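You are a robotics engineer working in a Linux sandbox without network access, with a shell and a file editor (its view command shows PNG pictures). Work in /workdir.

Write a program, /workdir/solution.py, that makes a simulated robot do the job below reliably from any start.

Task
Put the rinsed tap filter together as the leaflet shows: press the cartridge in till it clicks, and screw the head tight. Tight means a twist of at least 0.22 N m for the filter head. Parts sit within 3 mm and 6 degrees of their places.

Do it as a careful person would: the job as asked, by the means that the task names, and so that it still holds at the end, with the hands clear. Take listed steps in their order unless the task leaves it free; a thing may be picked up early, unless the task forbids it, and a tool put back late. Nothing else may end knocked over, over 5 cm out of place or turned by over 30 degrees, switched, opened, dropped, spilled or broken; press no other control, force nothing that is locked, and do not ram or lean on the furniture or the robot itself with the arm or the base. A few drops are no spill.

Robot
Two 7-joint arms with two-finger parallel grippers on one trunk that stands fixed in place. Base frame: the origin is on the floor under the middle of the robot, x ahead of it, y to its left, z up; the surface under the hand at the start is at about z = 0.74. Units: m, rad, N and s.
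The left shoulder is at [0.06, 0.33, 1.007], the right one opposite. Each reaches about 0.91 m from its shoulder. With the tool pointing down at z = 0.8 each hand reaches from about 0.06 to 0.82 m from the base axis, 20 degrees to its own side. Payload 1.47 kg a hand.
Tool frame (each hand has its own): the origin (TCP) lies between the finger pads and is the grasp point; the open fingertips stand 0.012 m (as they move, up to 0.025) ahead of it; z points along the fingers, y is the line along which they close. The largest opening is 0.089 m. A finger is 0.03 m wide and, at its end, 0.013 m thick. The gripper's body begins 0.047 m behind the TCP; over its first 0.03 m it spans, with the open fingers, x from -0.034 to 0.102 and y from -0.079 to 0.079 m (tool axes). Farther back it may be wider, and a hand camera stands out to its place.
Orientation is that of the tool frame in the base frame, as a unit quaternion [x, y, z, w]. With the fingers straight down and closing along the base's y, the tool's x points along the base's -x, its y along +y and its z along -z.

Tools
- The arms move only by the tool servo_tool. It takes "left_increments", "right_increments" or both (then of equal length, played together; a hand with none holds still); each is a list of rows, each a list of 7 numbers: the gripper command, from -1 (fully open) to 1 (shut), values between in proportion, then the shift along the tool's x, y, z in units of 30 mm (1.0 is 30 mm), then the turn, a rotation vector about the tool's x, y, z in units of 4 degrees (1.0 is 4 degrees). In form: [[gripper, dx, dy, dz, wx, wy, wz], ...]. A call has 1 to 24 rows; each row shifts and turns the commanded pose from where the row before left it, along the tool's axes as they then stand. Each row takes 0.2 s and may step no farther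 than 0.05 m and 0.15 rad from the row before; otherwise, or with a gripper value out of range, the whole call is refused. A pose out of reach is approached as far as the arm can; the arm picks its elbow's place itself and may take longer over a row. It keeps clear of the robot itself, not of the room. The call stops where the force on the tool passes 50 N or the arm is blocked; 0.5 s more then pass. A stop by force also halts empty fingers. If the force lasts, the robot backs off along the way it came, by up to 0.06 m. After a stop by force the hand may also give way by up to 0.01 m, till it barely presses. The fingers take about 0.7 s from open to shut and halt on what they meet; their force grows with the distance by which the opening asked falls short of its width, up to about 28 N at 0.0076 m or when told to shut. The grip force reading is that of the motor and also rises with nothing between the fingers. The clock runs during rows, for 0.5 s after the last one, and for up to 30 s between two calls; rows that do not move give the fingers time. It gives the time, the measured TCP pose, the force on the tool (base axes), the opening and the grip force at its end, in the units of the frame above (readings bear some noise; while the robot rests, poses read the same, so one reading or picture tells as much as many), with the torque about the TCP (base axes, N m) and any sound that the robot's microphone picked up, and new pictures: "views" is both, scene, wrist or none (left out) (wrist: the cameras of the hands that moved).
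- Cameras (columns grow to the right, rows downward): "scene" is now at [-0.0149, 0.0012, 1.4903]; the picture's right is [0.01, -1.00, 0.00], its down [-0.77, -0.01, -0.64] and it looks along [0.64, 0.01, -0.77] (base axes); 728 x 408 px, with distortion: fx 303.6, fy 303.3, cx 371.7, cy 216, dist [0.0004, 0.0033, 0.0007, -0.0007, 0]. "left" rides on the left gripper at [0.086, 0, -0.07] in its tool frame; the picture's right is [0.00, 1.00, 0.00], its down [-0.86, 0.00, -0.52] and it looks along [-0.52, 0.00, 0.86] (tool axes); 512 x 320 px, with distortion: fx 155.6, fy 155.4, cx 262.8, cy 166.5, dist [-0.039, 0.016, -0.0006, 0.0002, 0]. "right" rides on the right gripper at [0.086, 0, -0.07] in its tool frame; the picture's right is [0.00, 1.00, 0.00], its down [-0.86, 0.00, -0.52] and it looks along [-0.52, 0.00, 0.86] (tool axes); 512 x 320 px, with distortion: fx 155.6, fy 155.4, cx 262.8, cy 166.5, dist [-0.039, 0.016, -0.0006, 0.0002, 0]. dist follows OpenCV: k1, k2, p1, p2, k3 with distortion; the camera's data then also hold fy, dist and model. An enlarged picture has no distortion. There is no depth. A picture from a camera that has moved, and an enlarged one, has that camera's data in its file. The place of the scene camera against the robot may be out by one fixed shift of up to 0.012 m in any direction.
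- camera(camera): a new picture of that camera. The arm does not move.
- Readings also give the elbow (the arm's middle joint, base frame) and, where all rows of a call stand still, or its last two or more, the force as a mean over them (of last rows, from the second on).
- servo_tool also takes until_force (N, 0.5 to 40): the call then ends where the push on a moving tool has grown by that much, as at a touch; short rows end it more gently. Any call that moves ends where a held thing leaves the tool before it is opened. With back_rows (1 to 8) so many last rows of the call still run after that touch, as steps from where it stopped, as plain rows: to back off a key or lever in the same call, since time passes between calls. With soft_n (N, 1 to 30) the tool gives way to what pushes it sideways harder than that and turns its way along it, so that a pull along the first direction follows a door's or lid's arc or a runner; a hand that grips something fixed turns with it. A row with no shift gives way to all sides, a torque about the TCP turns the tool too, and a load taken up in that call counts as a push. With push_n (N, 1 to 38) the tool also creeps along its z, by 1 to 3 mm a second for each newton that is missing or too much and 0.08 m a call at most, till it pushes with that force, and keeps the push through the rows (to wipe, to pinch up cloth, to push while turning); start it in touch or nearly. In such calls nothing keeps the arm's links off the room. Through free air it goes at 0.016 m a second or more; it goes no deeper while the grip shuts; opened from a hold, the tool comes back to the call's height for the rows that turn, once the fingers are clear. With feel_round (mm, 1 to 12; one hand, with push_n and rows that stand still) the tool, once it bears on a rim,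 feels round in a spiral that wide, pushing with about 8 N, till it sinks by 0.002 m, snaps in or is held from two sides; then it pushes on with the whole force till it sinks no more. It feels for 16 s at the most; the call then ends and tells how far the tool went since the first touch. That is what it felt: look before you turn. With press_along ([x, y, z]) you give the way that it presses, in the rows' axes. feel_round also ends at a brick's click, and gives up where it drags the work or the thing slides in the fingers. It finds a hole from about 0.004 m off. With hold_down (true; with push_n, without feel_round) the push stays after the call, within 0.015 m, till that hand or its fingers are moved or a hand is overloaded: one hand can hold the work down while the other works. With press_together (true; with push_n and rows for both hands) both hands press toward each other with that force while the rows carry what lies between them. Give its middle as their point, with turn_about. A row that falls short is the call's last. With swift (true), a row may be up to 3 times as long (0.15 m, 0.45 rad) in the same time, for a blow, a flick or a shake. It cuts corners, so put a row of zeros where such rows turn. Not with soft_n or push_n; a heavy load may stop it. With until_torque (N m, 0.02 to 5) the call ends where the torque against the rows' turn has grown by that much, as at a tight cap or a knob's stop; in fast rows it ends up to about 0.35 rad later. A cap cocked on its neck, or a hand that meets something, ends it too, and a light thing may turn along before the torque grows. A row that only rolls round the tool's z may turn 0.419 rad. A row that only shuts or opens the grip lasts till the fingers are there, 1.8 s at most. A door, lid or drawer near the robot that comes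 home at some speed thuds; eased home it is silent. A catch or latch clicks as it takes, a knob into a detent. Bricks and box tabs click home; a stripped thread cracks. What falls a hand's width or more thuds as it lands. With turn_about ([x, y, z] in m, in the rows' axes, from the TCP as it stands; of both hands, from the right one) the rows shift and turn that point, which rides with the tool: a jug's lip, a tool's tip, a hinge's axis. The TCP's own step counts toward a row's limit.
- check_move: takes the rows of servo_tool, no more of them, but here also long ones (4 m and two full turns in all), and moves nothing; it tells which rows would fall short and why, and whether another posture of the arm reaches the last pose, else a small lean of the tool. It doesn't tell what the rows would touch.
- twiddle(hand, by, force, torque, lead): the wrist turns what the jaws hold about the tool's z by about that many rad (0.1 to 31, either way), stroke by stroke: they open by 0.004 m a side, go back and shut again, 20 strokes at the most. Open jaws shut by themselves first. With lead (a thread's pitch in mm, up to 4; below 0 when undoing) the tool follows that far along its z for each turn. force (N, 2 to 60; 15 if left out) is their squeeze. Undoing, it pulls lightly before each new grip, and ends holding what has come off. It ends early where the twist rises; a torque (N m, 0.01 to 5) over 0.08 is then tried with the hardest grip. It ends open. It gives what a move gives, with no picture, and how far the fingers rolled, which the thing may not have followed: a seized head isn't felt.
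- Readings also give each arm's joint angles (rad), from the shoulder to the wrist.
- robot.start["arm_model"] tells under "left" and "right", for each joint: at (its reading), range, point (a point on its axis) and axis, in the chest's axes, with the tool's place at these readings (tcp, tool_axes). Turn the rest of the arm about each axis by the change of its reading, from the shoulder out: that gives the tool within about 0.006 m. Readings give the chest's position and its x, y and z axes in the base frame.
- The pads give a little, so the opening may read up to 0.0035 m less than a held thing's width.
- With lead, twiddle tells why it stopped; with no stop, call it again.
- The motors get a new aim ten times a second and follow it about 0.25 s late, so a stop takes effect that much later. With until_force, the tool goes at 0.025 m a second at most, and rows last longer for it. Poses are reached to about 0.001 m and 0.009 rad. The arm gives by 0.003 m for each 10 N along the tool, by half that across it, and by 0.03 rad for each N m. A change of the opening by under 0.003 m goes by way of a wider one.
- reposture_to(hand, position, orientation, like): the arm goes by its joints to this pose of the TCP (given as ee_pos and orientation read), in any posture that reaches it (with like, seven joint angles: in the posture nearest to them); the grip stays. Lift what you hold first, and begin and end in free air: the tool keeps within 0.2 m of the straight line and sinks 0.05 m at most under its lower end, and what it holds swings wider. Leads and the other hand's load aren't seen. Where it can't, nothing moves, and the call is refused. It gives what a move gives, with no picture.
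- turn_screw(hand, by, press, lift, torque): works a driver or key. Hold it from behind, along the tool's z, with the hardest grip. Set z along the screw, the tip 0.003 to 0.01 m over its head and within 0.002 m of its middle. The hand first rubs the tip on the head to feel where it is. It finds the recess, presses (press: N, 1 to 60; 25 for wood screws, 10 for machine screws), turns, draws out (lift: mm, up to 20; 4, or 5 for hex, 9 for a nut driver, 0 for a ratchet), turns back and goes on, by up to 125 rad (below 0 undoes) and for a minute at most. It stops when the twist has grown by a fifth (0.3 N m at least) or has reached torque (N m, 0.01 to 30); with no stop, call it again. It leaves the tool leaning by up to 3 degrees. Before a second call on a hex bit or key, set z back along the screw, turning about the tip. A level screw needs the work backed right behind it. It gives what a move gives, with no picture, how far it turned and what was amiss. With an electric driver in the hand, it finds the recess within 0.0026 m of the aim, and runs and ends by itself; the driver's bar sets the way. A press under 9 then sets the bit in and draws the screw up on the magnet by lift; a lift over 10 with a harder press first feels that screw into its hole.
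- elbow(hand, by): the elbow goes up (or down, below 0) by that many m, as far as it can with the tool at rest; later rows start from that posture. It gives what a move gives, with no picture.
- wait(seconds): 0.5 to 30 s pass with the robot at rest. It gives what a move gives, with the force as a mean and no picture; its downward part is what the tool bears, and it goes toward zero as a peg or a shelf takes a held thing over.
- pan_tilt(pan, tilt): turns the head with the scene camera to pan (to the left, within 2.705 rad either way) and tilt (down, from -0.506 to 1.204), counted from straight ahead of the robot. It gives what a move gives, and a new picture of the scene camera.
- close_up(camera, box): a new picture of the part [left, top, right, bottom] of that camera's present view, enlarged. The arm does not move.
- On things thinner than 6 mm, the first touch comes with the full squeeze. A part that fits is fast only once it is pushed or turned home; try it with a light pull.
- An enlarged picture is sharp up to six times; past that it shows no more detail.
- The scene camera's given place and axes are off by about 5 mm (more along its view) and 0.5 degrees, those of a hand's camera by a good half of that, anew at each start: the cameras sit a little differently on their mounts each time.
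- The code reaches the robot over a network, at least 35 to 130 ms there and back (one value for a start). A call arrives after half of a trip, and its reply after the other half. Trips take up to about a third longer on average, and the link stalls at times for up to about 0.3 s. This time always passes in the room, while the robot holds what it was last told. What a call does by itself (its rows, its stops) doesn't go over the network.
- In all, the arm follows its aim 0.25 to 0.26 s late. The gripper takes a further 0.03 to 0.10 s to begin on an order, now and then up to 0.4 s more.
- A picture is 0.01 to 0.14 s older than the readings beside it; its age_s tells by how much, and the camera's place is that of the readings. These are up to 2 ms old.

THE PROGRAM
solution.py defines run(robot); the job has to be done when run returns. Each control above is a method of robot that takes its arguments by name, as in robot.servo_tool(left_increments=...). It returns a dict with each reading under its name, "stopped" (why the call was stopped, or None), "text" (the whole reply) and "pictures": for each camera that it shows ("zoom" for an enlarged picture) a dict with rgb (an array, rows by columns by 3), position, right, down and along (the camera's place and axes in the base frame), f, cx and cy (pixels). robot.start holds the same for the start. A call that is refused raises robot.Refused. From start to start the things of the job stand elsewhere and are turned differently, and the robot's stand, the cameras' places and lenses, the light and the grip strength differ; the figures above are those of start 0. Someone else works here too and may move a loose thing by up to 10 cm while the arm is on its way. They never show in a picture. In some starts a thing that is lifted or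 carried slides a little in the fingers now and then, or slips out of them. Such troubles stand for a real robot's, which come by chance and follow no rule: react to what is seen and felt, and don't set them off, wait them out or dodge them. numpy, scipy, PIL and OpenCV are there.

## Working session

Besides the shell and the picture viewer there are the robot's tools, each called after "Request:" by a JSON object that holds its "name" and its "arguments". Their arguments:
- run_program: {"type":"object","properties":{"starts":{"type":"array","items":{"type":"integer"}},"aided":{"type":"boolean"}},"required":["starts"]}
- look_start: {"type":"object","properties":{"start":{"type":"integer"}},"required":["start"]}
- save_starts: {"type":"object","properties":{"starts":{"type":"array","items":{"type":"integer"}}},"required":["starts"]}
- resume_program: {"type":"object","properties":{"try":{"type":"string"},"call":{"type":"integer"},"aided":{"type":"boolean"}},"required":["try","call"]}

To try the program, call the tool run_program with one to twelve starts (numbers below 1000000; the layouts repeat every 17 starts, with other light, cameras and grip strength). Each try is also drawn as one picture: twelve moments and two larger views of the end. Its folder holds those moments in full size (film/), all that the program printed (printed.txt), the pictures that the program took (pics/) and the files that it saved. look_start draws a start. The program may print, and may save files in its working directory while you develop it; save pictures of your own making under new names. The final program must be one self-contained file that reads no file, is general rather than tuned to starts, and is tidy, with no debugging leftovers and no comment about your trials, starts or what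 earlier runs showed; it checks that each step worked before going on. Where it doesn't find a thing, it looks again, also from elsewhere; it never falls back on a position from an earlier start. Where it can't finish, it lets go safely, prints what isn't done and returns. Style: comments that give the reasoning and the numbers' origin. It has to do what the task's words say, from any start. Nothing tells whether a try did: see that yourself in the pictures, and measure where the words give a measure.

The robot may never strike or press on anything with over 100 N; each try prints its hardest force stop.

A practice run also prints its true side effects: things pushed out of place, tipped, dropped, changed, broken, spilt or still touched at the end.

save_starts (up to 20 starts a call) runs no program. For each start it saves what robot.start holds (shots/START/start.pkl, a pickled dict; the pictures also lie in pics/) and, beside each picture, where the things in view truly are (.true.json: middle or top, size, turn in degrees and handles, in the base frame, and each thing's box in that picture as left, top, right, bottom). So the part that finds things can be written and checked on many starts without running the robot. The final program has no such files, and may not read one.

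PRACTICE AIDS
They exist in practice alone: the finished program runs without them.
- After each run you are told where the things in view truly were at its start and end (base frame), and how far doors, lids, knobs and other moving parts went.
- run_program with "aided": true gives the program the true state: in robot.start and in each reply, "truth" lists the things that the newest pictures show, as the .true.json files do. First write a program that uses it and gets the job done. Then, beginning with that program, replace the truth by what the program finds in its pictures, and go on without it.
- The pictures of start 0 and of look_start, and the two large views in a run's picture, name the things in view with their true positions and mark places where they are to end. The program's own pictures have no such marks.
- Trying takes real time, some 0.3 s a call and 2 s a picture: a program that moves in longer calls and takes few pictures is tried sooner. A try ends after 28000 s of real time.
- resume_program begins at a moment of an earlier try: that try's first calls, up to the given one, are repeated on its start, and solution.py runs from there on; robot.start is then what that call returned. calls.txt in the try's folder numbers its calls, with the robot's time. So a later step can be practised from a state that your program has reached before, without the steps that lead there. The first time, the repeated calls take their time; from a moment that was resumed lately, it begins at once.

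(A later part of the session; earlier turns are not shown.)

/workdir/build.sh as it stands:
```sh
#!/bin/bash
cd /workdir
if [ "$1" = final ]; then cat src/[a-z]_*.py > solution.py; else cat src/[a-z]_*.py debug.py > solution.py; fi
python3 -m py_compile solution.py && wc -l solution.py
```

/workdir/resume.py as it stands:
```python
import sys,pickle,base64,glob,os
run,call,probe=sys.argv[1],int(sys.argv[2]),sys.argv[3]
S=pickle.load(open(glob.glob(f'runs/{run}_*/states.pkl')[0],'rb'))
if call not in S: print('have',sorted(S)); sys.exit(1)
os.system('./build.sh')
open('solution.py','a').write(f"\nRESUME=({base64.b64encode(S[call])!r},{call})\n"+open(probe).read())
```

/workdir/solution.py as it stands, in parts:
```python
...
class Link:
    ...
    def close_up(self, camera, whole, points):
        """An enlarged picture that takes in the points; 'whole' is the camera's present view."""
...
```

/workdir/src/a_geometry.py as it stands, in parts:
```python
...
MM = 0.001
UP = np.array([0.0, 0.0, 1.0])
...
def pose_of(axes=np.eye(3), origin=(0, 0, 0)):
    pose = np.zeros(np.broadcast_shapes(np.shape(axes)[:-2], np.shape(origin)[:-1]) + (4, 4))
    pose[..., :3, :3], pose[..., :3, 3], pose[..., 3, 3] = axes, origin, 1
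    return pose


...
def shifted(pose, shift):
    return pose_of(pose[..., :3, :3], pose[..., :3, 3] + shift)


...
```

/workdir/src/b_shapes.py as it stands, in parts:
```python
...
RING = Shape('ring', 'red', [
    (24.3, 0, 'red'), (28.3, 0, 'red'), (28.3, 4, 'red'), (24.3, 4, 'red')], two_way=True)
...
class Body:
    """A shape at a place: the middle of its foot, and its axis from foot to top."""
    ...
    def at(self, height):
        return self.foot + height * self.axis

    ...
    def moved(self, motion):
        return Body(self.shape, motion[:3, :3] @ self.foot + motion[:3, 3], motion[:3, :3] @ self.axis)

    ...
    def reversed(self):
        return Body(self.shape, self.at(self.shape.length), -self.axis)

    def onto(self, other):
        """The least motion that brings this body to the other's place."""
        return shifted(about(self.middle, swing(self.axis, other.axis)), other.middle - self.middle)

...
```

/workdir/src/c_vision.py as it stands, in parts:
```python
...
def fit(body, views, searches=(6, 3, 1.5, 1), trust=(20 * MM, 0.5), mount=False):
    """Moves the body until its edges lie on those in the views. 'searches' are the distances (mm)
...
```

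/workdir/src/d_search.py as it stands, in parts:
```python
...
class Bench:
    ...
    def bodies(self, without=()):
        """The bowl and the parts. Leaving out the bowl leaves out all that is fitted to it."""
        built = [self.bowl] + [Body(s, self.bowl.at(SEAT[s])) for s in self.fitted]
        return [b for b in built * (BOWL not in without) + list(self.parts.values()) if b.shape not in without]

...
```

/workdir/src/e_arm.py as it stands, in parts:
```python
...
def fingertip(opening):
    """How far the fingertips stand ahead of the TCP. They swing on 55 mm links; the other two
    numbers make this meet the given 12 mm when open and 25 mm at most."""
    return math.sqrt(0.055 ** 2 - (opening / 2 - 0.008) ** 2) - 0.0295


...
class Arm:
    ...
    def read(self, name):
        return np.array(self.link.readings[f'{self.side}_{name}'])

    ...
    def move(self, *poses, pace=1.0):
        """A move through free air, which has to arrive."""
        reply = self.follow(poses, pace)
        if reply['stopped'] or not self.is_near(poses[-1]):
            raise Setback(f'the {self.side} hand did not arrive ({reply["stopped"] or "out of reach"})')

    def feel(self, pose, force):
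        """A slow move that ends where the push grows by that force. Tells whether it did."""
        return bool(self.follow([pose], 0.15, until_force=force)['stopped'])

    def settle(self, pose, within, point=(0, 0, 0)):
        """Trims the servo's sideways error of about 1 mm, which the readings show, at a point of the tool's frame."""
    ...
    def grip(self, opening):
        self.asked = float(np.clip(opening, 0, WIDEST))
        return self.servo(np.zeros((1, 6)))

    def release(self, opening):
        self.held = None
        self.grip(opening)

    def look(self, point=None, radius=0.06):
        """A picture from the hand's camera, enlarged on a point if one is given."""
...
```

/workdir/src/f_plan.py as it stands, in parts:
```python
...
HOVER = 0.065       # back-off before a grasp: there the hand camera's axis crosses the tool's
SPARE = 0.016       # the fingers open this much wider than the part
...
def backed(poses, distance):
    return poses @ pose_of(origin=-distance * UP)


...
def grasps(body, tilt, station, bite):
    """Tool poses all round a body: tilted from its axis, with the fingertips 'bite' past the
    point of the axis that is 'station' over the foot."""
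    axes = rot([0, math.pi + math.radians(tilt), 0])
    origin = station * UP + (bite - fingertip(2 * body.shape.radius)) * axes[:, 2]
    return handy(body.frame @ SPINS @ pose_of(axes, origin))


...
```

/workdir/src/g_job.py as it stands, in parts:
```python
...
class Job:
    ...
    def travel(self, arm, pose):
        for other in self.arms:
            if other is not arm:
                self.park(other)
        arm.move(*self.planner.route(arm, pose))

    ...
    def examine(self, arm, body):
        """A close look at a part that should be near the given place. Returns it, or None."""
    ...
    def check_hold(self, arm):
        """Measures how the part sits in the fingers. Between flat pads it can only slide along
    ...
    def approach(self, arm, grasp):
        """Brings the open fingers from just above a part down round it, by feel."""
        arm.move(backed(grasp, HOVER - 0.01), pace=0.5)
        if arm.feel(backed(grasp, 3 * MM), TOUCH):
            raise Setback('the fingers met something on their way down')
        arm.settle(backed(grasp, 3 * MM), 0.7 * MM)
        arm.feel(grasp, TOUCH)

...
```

```bash
cd /workdir && cat runs/$(ls runs | tail -1)/printed.txt
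```

```text
[ 0.  0. 20.] 1 t227.5 [-0.5 -0.3  0.6] [-0.   0.1  0. ] [0.365, 0.37, 0.15, 1.78, -0.061, 0.984, 0.066]
   wait        t228.6 [-0.3  0.   1.1] [0. 0. 0.] [0.365, 0.37, 0.15, 1.778, -0.061, 0.984, 0.066]
   wait        t229.6 [-0.3  0.   1. ] [0. 0. 0.] [0.365, 0.37, 0.15, 1.778, -0.061, 0.984, 0.066]
[ 0.  0. 20.] 1 t231.0 [-0.7  1.5  0.7] [0. 0. 0.] [0.368, 0.398, 0.148, 1.801, -0.068, 0.935, 0.073]
   wait        t232.0 [-0.6  1.6  1.1] [0. 0. 0.] [0.368, 0.398, 0.148, 1.799, -0.068, 0.937, 0.073]
   wait        t233.1 [-0.6  1.5  1.1] [0. 0. 0.] [0.368, 0.398, 0.148, 1.799, -0.068, 0.937, 0.073]
[  0.   0. -40.] 0 t234.4 [-1.   2.3  0.3] [0. 0. 0.] [0.365, 0.349, 0.154, 1.751, -0.058, 1.033, 0.068]
   wait        t235.4 [-0.7  2.3  0.5] [0. 0. 0.] [0.365, 0.351, 0.154, 1.749, -0.058, 1.035, 0.068]
   wait        t236.5 [-0.7  2.3  0.6] [0. 0. 0.] [0.365, 0.349, 0.154, 1.749, -0.058, 1.035, 0.068]
[ 0.  0. 20.] 0 t237.8 [-0.5  0.8  0.3] [-0.   0.1  0. ] [0.365, 0.372, 0.152, 1.778, -0.063, 0.984, 0.068]
   wait        t238.9 [-0.4  0.9  0.8] [0. 0. 0.] [0.365, 0.372, 0.152, 1.778, -0.063, 0.984, 0.068]
   wait        t239.9 [-0.4  1.   0.7] [0. 0. 0.] [0.365, 0.372, 0.152, 1.778, -0.063, 0.984, 0.068]
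[0. 0. 3.] 1   t240.7 [-0.5  1.1  0.4] [0. 0. 0.] [0.365, 0.375, 0.152, 1.782, -0.063, 0.976, 0.07]
   wait        t241.7 [-0.5  1.1  0.6] [0. 0. 0.] [0.365, 0.375, 0.152, 1.782, -0.063, 0.976, 0.07]
[0. 0. 3.] 1   t242.4 [0.7 1.3 0.2] [0. 0. 0.] [0.365, 0.384, 0.15, 1.78, -0.065, 0.97, 0.07]
   wait        t243.5 [0.5 1.3 0.3] [0. 0. 0.] [0.365, 0.382, 0.15, 1.78, -0.065, 0.97, 0.07]
[0. 0. 3.] 1   t244.2 [-0.3  1.   1.1] [0. 0. 0.] [0.365, 0.384, 0.152, 1.787, -0.065, 0.963, 0.07]
   wait        t245.3 [-0.3  1.   1.1] [0. 0. 0.] [0.365, 0.384, 0.152, 1.787, -0.065, 0.963, 0.07]
[0. 0. 3.] 1   t246.0 [-0.2  1.1  1.2] [0. 0. 0.] [0.365, 0.387, 0.15, 1.791, -0.066, 0.956, 0.072]
   wait        t247.1 [-0.2  1.1  1.3] [0. 0. 0.] [0.365, 0.387, 0.15, 1.791, -0.066, 0.956, 0.072]
[0. 0. 3.] 1   t247.8 [1.1 1.3 0.1] [0. 0. 0.] [0.365, 0.396, 0.15, 1.789, -0.066, 0.948, 0.072]
   wait        t248.8 [0.9 1.3 0.2] [0. 0. 0.] [0.365, 0.396, 0.15, 1.789, -0.066, 0.948, 0.072]
[0.4 0.  0. ] 0 t249.6 [0.6 1.1 0.1] [0. 0. 0.] [0.365, 0.396, 0.15, 1.789, -0.066, 0.948, 0.072]
[0.4 0.  0. ] 0 t250.3 [ 1.1  0.9 -0.3] [-0.   0.1  0. ] [0.365, 0.4, 0.15, 1.785, -0.068, 0.951, 0.07]
[0.4 0.  0. ] 0 t251.1 [ 0.8  0.7 -0.3] [0. 0. 0.] [0.365, 0.4, 0.15, 1.785, -0.068, 0.949, 0.07]
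[0.4 0.  0. ] 0 t251.8 [ 0.5  0.5 -0.2] [0. 0. 0.] [0.365, 0.4, 0.15, 1.785, -0.068, 0.949, 0.07]
[0.  0.4 0. ] 0 t252.6 [ 1.3  0.8 -0.3] [0. 0. 0.] [0.365, 0.401, 0.148, 1.782, -0.068, 0.951, 0.07]
[0.  0.4 0. ] 0 t253.3 [ 1.1  1.2 -0.1] [0. 0. 0.] [0.365, 0.401, 0.148, 1.782, -0.068, 0.951, 0.07]
[0.  0.4 0. ] 0 t254.1 [ 1.1  0.4 -0.2] [0. 0. 0.] [0.363, 0.4, 0.148, 1.784, -0.066, 0.949, 0.068]
[0.  0.4 0. ] 0 t254.8 [1.7 1.  0.9] [0. 0. 0.] [0.363, 0.401, 0.148, 1.778, -0.066, 0.955, 0.066]
[0. 0. 2.] 0   t255.5 [1.3 0.9 0.1] [0. 0. 0.] [0.363, 0.403, 0.148, 1.785, -0.068, 0.946, 0.068]
[0. 0. 2.] 0   t256.3 [ 1.2 -0.   0.1] [0. 0. 0.] [0.361, 0.405, 0.148, 1.789, -0.068, 0.941, 0.066]
[0. 0. 2.] 0   t257.0 [ 0.8 -0.2 -0.4] [0. 0. 0.] [0.363, 0.408, 0.148, 1.792, -0.068, 0.935, 0.066]
[0. 0. 1.] 0   t257.8 [ 0.9 -0.1  0.9] [0. 0. 0.] [0.363, 0.407, 0.148, 1.792, -0.068, 0.935, 0.066]
[0. 0. 1.] 0   t258.5 [0.8 0.  0.9] [0. 0. 0.] [0.363, 0.408, 0.148, 1.792, -0.068, 0.934, 0.066]
[0. 0. 1.] 0   t259.3 [1.  0.9 0.9] [0. 0. 0.] [0.365, 0.412, 0.148, 1.792, -0.07, 0.93, 0.07]
[175 259s] END
```

```bash
cd /workdir && cat > p13.py <<'EOF'
def probe(job):
    np.set_printoptions(precision=2)
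    arm=job.arms[0]; link=job.link; bench=job.bench
    def level():
        b=arm.held.moved(arm.pose)
        return b.onto(Body(RING,arm.bowl.at(0.064)))@arm.pose
    def see(tag):
        pose=arm.pose; exp=arm.held.moved(pose)
        view=arm.look(exp.middle,0.045)
        blk=view.blockers
        view.blockers=blk+bench.bodies([RING])
        body,q,_=fit(exp,[view],(4,2,1.2,1),trust=(3*MM,0.15))
        arm.held=body.moved(np.linalg.inv(pose))
        view.blockers=blk+bench.bodies([RING])[1:]+[body]
        bowl,q2,_=fit(arm.bowl,[view],(2,1.2,1),trust=((2*MM,2*MM,0.01*MM),0.0001))
        T={t['name']:t for t in link.readings['truth']}
        print(tag,f'q{q:.2f} off(tool)',((body.foot-arm.bowl.at(0.064))@pose[:3,:3])*1000,'tilt',np.degrees(body.axis@pose[:3,:3])[:2],'held',arm.held.foot*1000,f'bowl q{q2:.2f}',((bowl.foot-arm.bowl.foot)@pose[:3,:3])[:2]*1000,'true',T['sealing ring']['centre'],T['sealing ring']['tilt'],T['filter bowl']['centre'],T['filter bowl']['tilt'],'F',arm.read('force'))
    print(arm.pose[:3,:3])
    arm.move(shifted(level(),0.025*UP),pace=0.3)
    see('high')
    for off in ((0,0),(1.5,0),(-1.5,0),(0,1.5),(0,-1.5),(2.5,0),(0,0)):
        p=level(); p=p@pose_of(origin=np.array([*off,0])*MM)
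        arm.move(shifted(p,3*MM*UP),pace=0.3); arm.settle(shifted(p,3*MM*UP),0.35*MM,arm.held.foot)
        see(f'above {off}')
        st=arm.feel(shifted(p,-3*MM*UP),2)
        see(f'  down {st}')
        arm.move(shifted(arm.pose,6*MM*UP),pace=0.2)
EOF
python3 resume.py 022 137 p13.py
```

```text
1513 solution.py
```

Request:
{"name": "resume_program", "arguments": {"try": "022_start7", "call": 137, "aided": true}}

```text
start 7: the program ran to its end; ended at 275 s after 66 calls; force stops 0; side effects: filter seal is still touched; picture: runs/025_start7/film.png
truly, at the start (base frame, m): mesh sleeve middle [0.42, -0.106, 0.776], turned -42.0 degrees; sealing ring middle [0.51, -0.18, 0.76], turned -90.0 degrees; filter cartridge middle [0.651, -0.057, 0.791], turned 34.0 degrees; filter head middle [0.488, 0.044, 0.778], turned 68.0 degrees; filter bowl middle [0.555, -0.06, 0.782], turned -90.0 degrees; steel plate middle [0.555, -0.06, 0.751], turned -90.0 degrees
truly, at the end (base frame, m): mesh sleeve middle [0.555, -0.061, 0.792], turned -53.0 degrees; sealing ring middle [0.554, -0.061, 0.818], turned -57.0 degrees; filter cartridge middle [0.554, -0.06, 0.798], turned 38.0 degrees; filter head middle [0.488, 0.044, 0.778], turned 68.0 degrees; filter bowl middle [0.555, -0.06, 0.782], turned -90.0 degrees; steel plate middle [0.555, -0.06, 0.751], turned -90.0 degrees; tap filter leaflet middle [0.854, -0.008, 0.873], turned -107.0 degrees
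[0.11 0.33 3.34] rot[-0.14 -0.29  0.19] F[ 0.3 -0.2 -0.4]
  down True q0.94 off(tool) [-1.35  0.13  0.05] tilt [ 1.33 -2.16] held [-3.76  1.46 20.79] bowl q0.53 [-0.91 -0.06] true [0.553, -0.061, 0.816] 3 [0.555, -0.061, 0.782] 0 F [-0.5 -0.6 -0.2]
[168 248s]   settle miss[-0.24 -0.33  0.15] rot[ 0.05 -0.24 -0.09] F[ 0.4 -1.1 -0.2]
above (0, 1.5) q0.96 off(tool) [ 0.32  1.34 -2.88] tilt [ 0.99 -2.27] held [-3.25  1.22 21.05] bowl q0.47 [ 0.01 -0.21] true [0.555, -0.062, 0.819] 1 [0.555, -0.061, 0.782] 0 F [ 0.3  0.4 -0.2]
[171 250s]   feel True z834.8 miss[-0.04 -0.13  3.75] rot[ 0.11  0.01 -0.09] F[0.9 1.2 0.3]
  down True q0.95 off(tool) [ 0.24  1.08 -0.78] tilt [ 1.22 -1.92] held [-3.47  1.02 20.76] bowl q0.45 [-0.41 -0.34] true [0.555, -0.062, 0.816] 0 [0.554, -0.061, 0.782] 0 F [1.2 0.5 0.1]
[178 256s]   settle miss[-0.09 -0.15  0.4 ] rot[-0.02 -0.32  0.35] F[-0.1 -0.1  0.9]
above (0, -1.5) q0.94 off(tool) [ 0.27 -0.75 -3.15] tilt [ 1.5  -2.16] held [-3.25  1.7  21.  ] bowl q0.42 [-0.94 -0.09] true [0.554, -0.06, 0.819] 0 [0.555, -0.06, 0.782] 0 F [-0.6  0.1 -0.4]
[181 258s]   feel True z834.2 miss[0.31 0.25 3.1 ] rot[-0.16 -0.23  0.22] F[-0.1 -0.1  0.4]
  down True q0.94 off(tool) [ 0.75 -0.82 -0.31] tilt [ 1.82 -2.53] held [-3.16  1.67 20.54] bowl q0.49 [-0.12 -0.18] true [0.554, -0.06, 0.816] 1 [0.555, -0.06, 0.782] 0 F [-0.1 -0.8  0.3]
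[190 265s]   settle miss[ 0.67 -0.65 -0.37] rot[-0.2   0.19  0.15] F[-0.8  0.5  1. ]
above (2.5, 0) q0.94 off(tool) [ 2.21  0.51 -2.35] tilt [ 1.95 -2.69] held [-3.72  1.36 20.89] bowl q0.47 [-0.17 -0.06] true [0.557, -0.06, 0.818] 0 [0.555, -0.06, 0.782] 0 F [-0.3  0.   0.3]
[193 267s]   feel True z834.1 miss[-0.23  0.05  3.13] rot[ 0.25 -0.17  0.14] F[ 0.2  0.  -0.2]
  down True q0.94 off(tool) [ 1.96 -0.52 -0.31] tilt [ 4.13 -2.71] held [-3.63  1.35 20.33] bowl q0.68 [-0.33 -0.1 ] true [0.556, -0.059, 0.816] 2 [0.555, -0.06, 0.782] 0 F [-0.2  0.  -1. ]
[197 270s]   settle miss[0.22 0.12 1.42] rot[-0.11  0.13  0.07] F[-0.2  0.  -0.4]
above (0, 0) q0.97 off(tool) [ 0.69 -0.11 -3.91] tilt [ 3.94 -2.82] held [-3.44  1.43 20.82] bowl q0.39 [-0.48 -0.2 ] true [0.555, -0.06, 0.819] 0 [0.555, -0.06, 0.782] 0 F [-0.2  0.1  0.3]
[200 272s]   feel False z830.2 miss[ 0.32 -0.58 -0.58] rot[-0.    0.15  0.07] F[ 0.2 -0.6  0.2]
  down False q0.89 off(tool) [-0.32  0.87  4.14] tilt [ 4.04 -3.35] held [-3.66  1.4  20.94] bowl q0.71 [ 0.01 -0.06] true [0.555, -0.061, 0.812] 0 [0.555, -0.06, 0.782] 0 F [0.3 1.  0.2]
[203 275s] END
```

```bash
cd /workdir && cat runs/$(ls runs | tail -1)/printed.txt | grep -v settle
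```

```text
[[ 0.89  0.45  0.01]
 [ 0.45 -0.89  0.01]
 [ 0.01 -0.   -1.  ]]
high q1.00 off(tool) [ -3.66  -1.88 -26.  ] tilt [ 0.83 -2.14] held [-3.52  1.53 20.38] bowl q0.64 [-0.39 -0.13] true [0.551, -0.063, 0.841] 3 [0.555, -0.061, 0.782] 0 F [-0.4  0.   0.1]
above (0, 0) q0.98 off(tool) [-0.15 -0.33 -2.3 ] tilt [ 0.83 -2.13] held [-3.4   1.25 21.12] bowl q0.46 [-0.56 -0.28] true [0.554, -0.061, 0.818] 0 [0.555, -0.061, 0.782] 0 F [ 0.2  0.1 -0.4]
[146 231s]   feel False z830.1 miss[ 0.22 -0.19 -0.57] rot[-0.15 -0.32 -0.05] F[ 0.2  0.3 -0.4]
  down False q0.91 off(tool) [0.35 0.28 4.  ] tilt [ 0.1  -1.97] held [-3.29  1.32 20.81] bowl q0.67 [-0.23  0.14] true [0.555, -0.06, 0.811] 0 [0.555, -0.061, 0.782] 0 F [-0.5  0.7  0.6]
above (1.5, 0) q0.94 off(tool) [ 1.43  0.41 -3.64] tilt [ 0.9  -2.17] held [-3.29  1.63 21.33] bowl q0.44 [-1.12 -0.22] true [0.556, -0.06, 0.819] 1 [0.555, -0.061, 0.782] 0 F [ 1.1  0.  -0.6]
[154 237s]   feel True z833.9 miss[0.68 0.65 2.85] rot[-0.01  0.08  0.38] F[ 0.3 -0.8 -0.9]
  down True q0.88 off(tool) [ 2.1  -0.4  -0.23] tilt [ 4.02 -2.52] held [-3.57  1.16 20.43] bowl q0.69 [-0.54  0.04] true [0.556, -0.059, 0.815] 4 [0.555, -0.061, 0.782] 0 F [ 0.3 -0.5 -0.5]
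above (-1.5, 0) q0.97 off(tool) [-1.2   0.03 -2.25] tilt [ 4.39 -2.44] held [-3.51  1.38 20.81] bowl q0.41 [-0.34 -0.1 ] true [0.553, -0.061, 0.817] 0 [0.555, -0.061, 0.782] 0 F [ 0.5 -0.7 -1.1]
[161 243s]   feel True z834.1 miss[0.11 0.33 3.34] rot[-0.14 -0.29  0.19] F[ 0.3 -0.2 -0.4]
  down True q0.94 off(tool) [-1.35  0.13  0.05] tilt [ 1.33 -2.16] held [-3.76  1.46 20.79] bowl q0.53 [-0.91 -0.06] true [0.553, -0.061, 0.816] 3 [0.555, -0.061, 0.782] 0 F [-0.5 -0.6 -0.2]
above (0, 1.5) q0.96 off(tool) [ 0.32  1.34 -2.88] tilt [ 0.99 -2.27] held [-3.25  1.22 21.05] bowl q0.47 [ 0.01 -0.21] true [0.555, -0.062, 0.819] 1 [0.555, -0.061, 0.782] 0 F [ 0.3  0.4 -0.2]
[171 250s]   feel True z834.8 miss[-0.04 -0.13  3.75] rot[ 0.11  0.01 -0.09] F[0.9 1.2 0.3]
  down True q0.95 off(tool) [ 0.24  1.08 -0.78] tilt [ 1.22 -1.92] held [-3.47  1.02 20.76] bowl q0.45 [-0.41 -0.34] true [0.555, -0.062, 0.816] 0 [0.554, -0.061, 0.782] 0 F [1.2 0.5 0.1]
above (0, -1.5) q0.94 off(tool) [ 0.27 -0.75 -3.15] tilt [ 1.5  -2.16] held [-3.25  1.7  21.  ] bowl q0.42 [-0.94 -0.09] true [0.554, -0.06, 0.819] 0 [0.555, -0.06, 0.782] 0 F [-0.6  0.1 -0.4]
[181 258s]   feel True z834.2 miss[0.31 0.25 3.1 ] rot[-0.16 -0.23  0.22] F[-0.1 -0.1  0.4]
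  down True q0.94 off(tool) [ 0.75 -0.82 -0.31] tilt [ 1.82 -2.53] held [-3.16  1.67 20.54] bowl q0.49 [-0.12 -0.18] true [0.554, -0.06, 0.816] 1 [0.555, -0.06, 0.782] 0 F [-0.1 -0.8  0.3]
above (2.5, 0) q0.94 off(tool) [ 2.21  0.51 -2.35] tilt [ 1.95 -2.69] held [-3.72  1.36 20.89] bowl q0.47 [-0.17 -0.06] true [0.557, -0.06, 0.818] 0 [0.555, -0.06, 0.782] 0 F [-0.3  0.   0.3]
[193 267s]   feel True z834.1 miss[-0.23  0.05  3.13] rot[ 0.25 -0.17  0.14] F[ 0.2  0.  -0.2]
  down True q0.94 off(tool) [ 1.96 -0.52 -0.31] tilt [ 4.13 -2.71] held [-3.63  1.35 20.33] bowl q0.68 [-0.33 -0.1 ] true [0.556, -0.059, 0.816] 2 [0.555, -0.06, 0.782] 0 F [-0.2  0.  -1. ]
above (0, 0) q0.97 off(tool) [ 0.69 -0.11 -3.91] tilt [ 3.94 -2.82] held [-3.44  1.43 20.82] bowl q0.39 [-0.48 -0.2 ] true [0.555, -0.06, 0.819] 0 [0.555, -0.06, 0.782] 0 F [-0.2  0.1  0.3]
[200 272s]   feel False z830.2 miss[ 0.32 -0.58 -0.58] rot[-0.    0.15  0.07] F[ 0.2 -0.6  0.2]
  down False q0.89 off(tool) [-0.32  0.87  4.14] tilt [ 4.04 -3.35] held [-3.66  1.4  20.94] bowl q0.71 [ 0.01 -0.06] true [0.555, -0.061, 0.812] 0 [0.555, -0.06, 0.782] 0 F [0.3 1.  0.2]
[203 275s] END
```

```bash
cd /workdir && cat > probe11.py <<'EOF'

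def run(robot):
    print(robot.start['text'])
    r=robot.close_up(camera='right',box=[130,110,390,272])
    print([(t['centre'],t['tilt']) for t in r['truth'] if t['name'] in('sealing ring',)])
EOF
cat src/[a-f]_*.py probe11.py > solution.py
```

```text
(no output)
```

Request:
{"name": "resume_program", "arguments": {"try": "022_start7", "call": 120, "aided": true}}

```text
start 7: the program ran to its end; ended at 197 s after 1 calls; force stops 0; side effects: filter board is still touched; filter seal is still touched; picture: runs/026_start7/film.png
truly, at the start (base frame, m): mesh sleeve middle [0.42, -0.106, 0.776], turned -42.0 degrees; sealing ring middle [0.51, -0.18, 0.76], turned -90.0 degrees; filter cartridge middle [0.651, -0.057, 0.791], turned 34.0 degrees; filter head middle [0.488, 0.044, 0.778], turned 68.0 degrees; filter bowl middle [0.555, -0.06, 0.782], turned -90.0 degrees; steel plate middle [0.555, -0.06, 0.751], turned -90.0 degrees
truly, at the end (base frame, m): mesh sleeve middle [0.555, -0.061, 0.792], turned -53.0 degrees; sealing ring middle [0.511, -0.181, 0.763], turned -91.0 degrees; filter cartridge middle [0.554, -0.061, 0.798], turned 38.0 degrees; filter head middle [0.488, 0.044, 0.778], turned 68.0 degrees; filter bowl middle [0.555, -0.061, 0.782], turned -90.0 degrees; steel plate middle [0.555, -0.06, 0.751], turned -90.0 degrees; tap filter leaflet middle [0.854, -0.008, 0.873], turned -107.0 degrees
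time: 196.5
left_ee_pos: [0.3799, 0.4297, 1.02]
left_orientation: [1.0, -0.001, 0.002, -0.001]
left_force: [0.0, 0.0, -0.8]
left_mean force: [0.04, 0.05, -0.05]
left_moment: [-0.01, -0.03, -0.02]
left_opening: 0.0888
left_grip_force: 0.0
left_joint angles: [-0.278, -0.492, -0.019, 2.353, -0.01, 1.276, -0.293]
left_elbow: [-0.0278, 0.3064, 1.29]
right_ee_pos: [0.5109, -0.1803, 0.7722]
right_orientation: [0.657, 0.754, -0.002, 0.0]
right_force: [-0.2, 0.5, 2.5]
right_mean force: [-0.32, -0.27, 1.71]
right_moment: [0.03, -0.09, -0.01]
right_opening: 0.0556
right_grip_force: 13.5
right_joint angles: [0.405, 0.347, -0.084, 2.22, 0.049, 0.579, -1.421]
right_elbow: [0.2001, -0.2746, 1.2651]
right joints allow a turn about the tool's z of: [5.236, -2.443]
chest position: [-0.0001, -0.0001, 1.007]
chest axes: [[1.0, 0.0, 0.0001], [0.0, 1.0, 0.0], [-0.0001, 0.0, 1.0]]
head pan, tilt: [0.0, 0.899]
[([0.511, -0.181, 0.763], 7)]
```

```bash
cd /workdir && cat > p14.py <<'EOF'
def probe(job):
    np.set_printoptions(precision=1)
    arm=job.arms[0]; link=job.link; bench=job.bench
    W=2*RING.radius
    body=bench.parts[RING]; body=Body(RING,body.foot)
    def grasp_of(body,depth,dx=0):
        G=grasps(Body(RING,body.foot),0,0,depth*MM)
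        return G[np.argmax(G[:,0,0]*0.3+G[:,1,0])]@pose_of(origin=(dx*MM,0,0))
    arm.grip(W+SPARE); job.travel(arm,backed(grasp_of(body,2),HOVER))
    def T(): 
        link.call('camera',camera='right'); return [(t['centre'],t['tilt']) for t in link.readings['truth'] if t['name']=='sealing ring']
    for depth,dx,stages in ((4,0,(5,)),(4,0,(-2,1.5,5)),(2,0,(-2,1.5,5)),(2,0,(5,)),(0,0,(-2,1.5,5)),(2,2,(-2,1.5,5)),(4,2,(-2,1.5,5)),(2,0,(-1,4)),(-1,0,(-2,1.5,5))):
        body=job.examine(arm,body)
        if body.axis[2]<0: body=body.reversed()
        g=grasp_of(body,depth,dx)
        job.approach(arm,g); link.call('wait',seconds=0.5)
        tips=(body.foot[2]-(arm.pose[2,3]-fingertip(W)))*1000
        for s in stages: arm.grip(W-s*MM)
        print('>>',depth,dx,stages,f'tips {tips:.1f} open',arm.read('opening')*1000,arm.read('grip_force'),T())
        arm.held=body.moved(np.linalg.inv(arm.pose)); arm.span=0
        p=arm.pose
        arm.move(shifted(p,0.03*UP),pace=0.5); job.check_hold(arm)
        arm.move(shifted(p,0.001*UP),pace=0.5)
        arm.release(W+SPARE); arm.move(backed(g,HOVER),pace=0.5)
EOF
python3 resume.py 022 112 p14.py
```

```text
1513 solution.py
```

Request:
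{"name": "resume_program", "arguments": {"try": "022_start7", "call": 112, "aided": true}}

```text
start 7: the program ran to its end; ended at 326 s after 155 calls; force stops 0; side effects: none; picture: runs/027_start7/film.png
truly, at the start (base frame, m): mesh sleeve middle [0.42, -0.106, 0.776], turned -42.0 degrees; sealing ring middle [0.51, -0.18, 0.76], turned -90.0 degrees; filter cartridge middle [0.651, -0.057, 0.791], turned 34.0 degrees; filter head middle [0.488, 0.044, 0.778], turned 68.0 degrees; filter bowl middle [0.555, -0.06, 0.782], turned -90.0 degrees; steel plate middle [0.555, -0.06, 0.751], turned -90.0 degrees
truly, at the end (base frame, m): mesh sleeve middle [0.555, -0.061, 0.792], turned -53.0 degrees; sealing ring middle [0.515, -0.174, 0.76], turned -75.0 degrees; filter cartridge middle [0.554, -0.061, 0.798], turned 38.0 degrees; filter head middle [0.488, 0.044, 0.778], turned 68.0 degrees; filter bowl middle [0.555, -0.061, 0.782], turned -90.0 degrees; steel plate middle [0.555, -0.06, 0.751], turned -90.0 degrees; tap filter leaflet middle [0.854, -0.008, 0.873], turned -107.0 degrees
.7  1.3 -1. ] 3.6  ERR[ 1.3 -0.1 -0.3] truetilt 4 open 0.057 18.2
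[199 264s] examine right [0.82] ring mid[ 514.7 -177.5  759.9] tilt0.2  ERR[ 0.7 -0.5 -0.1] truetilt 0 | from bowl [ -41.1 -116.2  -41.3]
[201 268s]   feel False z782.2 miss[1.1 1.4 1.7] rot[ 0.1  0.1 -0.2] F[0.4 0.3 0.6]
[203 269s]   settle miss[0.2 0.2 0.8] rot[ 0.1  0.1 -0.2] F[-0.5 -0.3 -1.4]
[204 270s]   feel False z776.5 miss[-0.6 -0.5 -1. ] rot[0.1 0.1 0.3] F[0.6 0.1 0. ]
>> 2 2 (-2, 1.5, 5) tips 3.3 open 56.4 17.6 [([0.513, -0.177, 0.761], 2)]
[212 276s] hold [0.96] foot [-1.2  0.9 17.8] axis [0.7 2.4] moved [ 0.4 -0.8 -0.7] 2.5  ERR[ 1.5  0.2 -0.2] truetilt 2 open 0.056 17.2
[217 281s] examine right [0.82] ring mid[ 511.5 -177.5  759.9] tilt0.2  ERR[ 0.5 -0.5 -0.1] truetilt 0 | from bowl [ -44.3 -116.3  -41.3]
[219 284s]   feel False z777.5 miss[ 2.4 -0.1 -1.1] rot[-0.2 -0.1  0.1] F[0.  0.5 0.2]
[220 285s]   settle miss[ 0.1 -0.3  0. ] rot[ 0.3 -0.2  0. ] F[ 0.3 -0.4  0.2]
[221 286s]   feel False z775.5 miss[ 0.3 -0.4 -0.1] rot[-0.2 -0.1  0.2] F[-0.1  0.2 -0.2]
>> 4 2 (-2, 1.5, 5) tips 4.0 open 56.300000000000004 18.3 [([0.512, -0.177, 0.76], 1)]
[229 291s] hold [0.95] foot [-0.9  1.3 18. ] axis [0.3 1. ] moved [0.8 1.7 0.4] 0.9  ERR[ 1.4 -0.3  0.1] truetilt 1 open 0.056 17.9
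[234 296s] examine right [0.82] ring mid[ 514.1 -176.3  760. ] tilt0.2  ERR[ 1.1 -1.3 -0. ] truetilt 0 | from bowl [ -41.7 -115.   -41.2]
[236 300s]   feel False z780.3 miss[-0.7  1.5 -0.3] rot[ 0.3 -0.   0.2] F[ 0.4 -0.9 -0.4]
[238 301s]   settle miss[ 0.4 -0.4  0.9] rot[-0.3 -0.  -0.3] F[0.6 0.3 0.7]
[239 302s]   feel False z776.8 miss[ 0.5 -0.  -0.8] rot[ 0.3 -0.   0.2] F[-1.  -0.1  0.2]
>> 2 0 (-1, 4) tips 2.4 open 56.099999999999994 13.3 [([0.514, -0.172, 0.761], 2)]
[246 307s] hold [0.96] foot [ 3.5  1.7 20.1] axis [0.8 1.4] moved [ 4.1  1.1 -0.5] 2.1  ERR[ 1.3 -0.2  0.4] truetilt 2 open 0.056 12.7
[251 311s] examine right [0.82] ring mid[ 513.2 -175.9  760. ] tilt0.2  ERR[ 1.2 -0.9 -0. ] truetilt 0 | from bowl [ -42.6 -114.7  -41.2]
[253 315s]   feel False z782.0 miss[-1.6  0.1 -1.6] rot[ 0.  -0.3 -0.1] F[ 0.4 -0.4 -0.6]
[255 316s]   settle miss[-0.4  0.4  0.8] rot[0.  0.2 0.2] F[-0.5 -0.3  0.4]
[256 317s]   feel False z780.4 miss[ 1.5 -0.2 -0.2] rot[0.  0.2 0.2] F[ 0.8 -0.1  0.1]
>> -1 0 (-2, 1.5, 5) tips -0.9 open 55.9 16.0 [([0.515, -0.173, 0.76], 1)]
[264 323s] hold [0.95] foot [ 2.6  0.8 22.4] axis [ 0.1 -0.6] moved [ 2.7  2.  -0.2] 0.4  ERR[ 0.6 -0.6 -0.5] truetilt 1 open 0.056 15.7
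[267 326s] END
```

```bash
cd /workdir && cat runs/$(ls runs | tail -1)/printed.txt | grep -v -e settle -e feel
```

```text
[116 187s] examine right [0.81] ring mid[ 510.9 -180.6  759.9] tilt0.1  ERR[ 0.9 -0.6 -0.1] truetilt 0 | from bowl [ -44.9 -119.4  -41.3]
>> 4 0 (5,) tips 4.9 open 55.7 13.4 [([0.512, -0.179, 0.766], 13)]
[126 197s] hold [0.95] foot [ 1.   1.7 11.7] axis [ -2.8 -12.4] moved [ 1.4  1.6 -5.3] 12.6  ERR[ 1.6 -0.5 -0.2] truetilt 13 open 0.056 13.0
[131 201s] examine right [0.83] ring mid[ 512.1 -178.3  760. ] tilt0.1  ERR[ 1.1 -0.3 -0. ] truetilt 0 | from bowl [ -43.7 -117.1  -41.2]
>> 4 0 (-2, 1.5, 5) tips 4.2 open 56.2 17.6 [([0.513, -0.177, 0.761], 3)]
[143 212s] hold [0.96] foot [ 0.8  1.1 16.5] axis [-1.1 -2.5] moved [ 0.9  1.4 -1. ] 2.9  ERR[ 1.2 -0.3 -0.7] truetilt 3 open 0.056 17.5
[148 217s] examine right [0.81] ring mid[ 513.5 -176.4  760.1] tilt0.1  ERR[ 1.5 -0.4  0.1] truetilt 0 | from bowl [ -42.2 -115.2  -41.1]
>> 2 0 (-2, 1.5, 5) tips 2.2 open 56.599999999999994 15.3 [([0.514, -0.176, 0.761], 3)]
[159 227s] hold [0.94] foot [ 1.4  1.  19.5] axis [0.9 3.3] moved [ 1.1  1.2 -0.7] 3.6  ERR[ 1.1 -0.2  0.2] truetilt 3 open 0.057 14.8
[164 233s] examine right [0.82] ring mid[ 515.7 -176.2  759.9] tilt0.3  ERR[ 0.7 -0.2 -0.1] truetilt 0 | from bowl [ -40.  -114.9  -41.3]
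>> 2 0 (5,) tips 2.4 open 56.2 16.0 [([0.514, -0.175, 0.762], 2)]
[173 242s] hold [0.93] foot [ 0.5  1.3 19.6] axis [0.7 1.6] moved [ 0.6 -0.4 -1.4] 2.1  ERR[ 1.7 -0.2  0.1] truetilt 2 open 0.056 16.1
[178 246s] examine right [0.81] ring mid[ 513.3 -177.5  760. ] tilt0.1  ERR[ 1.3 -0.5  0. ] truetilt 0 | from bowl [ -42.4 -116.2  -41.2]
>> 0 0 (-2, 1.5, 5) tips 0.0 open 56.599999999999994 17.3 [([0.513, -0.177, 0.762], 4)]
[194 260s] hold [0.96] foot [ 1.3  1.6 20.6] axis [-0.7 -4. ] moved [ 0.7  1.3 -1. ] 3.6  ERR[ 1.3 -0.1 -0.3] truetilt 4 open 0.057 18.2
[199 264s] examine right [0.82] ring mid[ 514.7 -177.5  759.9] tilt0.2  ERR[ 0.7 -0.5 -0.1] truetilt 0 | from bowl [ -41.1 -116.2  -41.3]
>> 2 2 (-2, 1.5, 5) tips 3.3 open 56.4 17.6 [([0.513, -0.177, 0.761], 2)]
[212 276s] hold [0.96] foot [-1.2  0.9 17.8] axis [0.7 2.4] moved [ 0.4 -0.8 -0.7] 2.5  ERR[ 1.5  0.2 -0.2] truetilt 2 open 0.056 17.2
[217 281s] examine right [0.82] ring mid[ 511.5 -177.5  759.9] tilt0.2  ERR[ 0.5 -0.5 -0.1] truetilt 0 | from bowl [ -44.3 -116.3  -41.3]
>> 4 2 (-2, 1.5, 5) tips 4.0 open 56.300000000000004 18.3 [([0.512, -0.177, 0.76], 1)]
[229 291s] hold [0.95] foot [-0.9  1.3 18. ] axis [0.3 1. ] moved [0.8 1.7 0.4] 0.9  ERR[ 1.4 -0.3  0.1] truetilt 1 open 0.056 17.9
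[234 296s] examine right [0.82] ring mid[ 514.1 -176.3  760. ] tilt0.2  ERR[ 1.1 -1.3 -0. ] truetilt 0 | from bowl [ -41.7 -115.   -41.2]
>> 2 0 (-1, 4) tips 2.4 open 56.099999999999994 13.3 [([0.514, -0.172, 0.761], 2)]
[246 307s] hold [0.96] foot [ 3.5  1.7 20.1] axis [0.8 1.4] moved [ 4.1  1.1 -0.5] 2.1  ERR[ 1.3 -0.2  0.4] truetilt 2 open 0.056 12.7
[251 311s] examine right [0.82] ring mid[ 513.2 -175.9  760. ] tilt0.2  ERR[ 1.2 -0.9 -0. ] truetilt 0 | from bowl [ -42.6 -114.7  -41.2]
>> -1 0 (-2, 1.5, 5) tips -0.9 open 55.9 16.0 [([0.515, -0.173, 0.76], 1)]
[264 323s] hold [0.95] foot [ 2.6  0.8 22.4] axis [ 0.1 -0.6] moved [ 2.7  2.  -0.2] 0.4  ERR[ 0.6 -0.6 -0.5] truetilt 1 open 0.056 15.7
[267 326s] END
```

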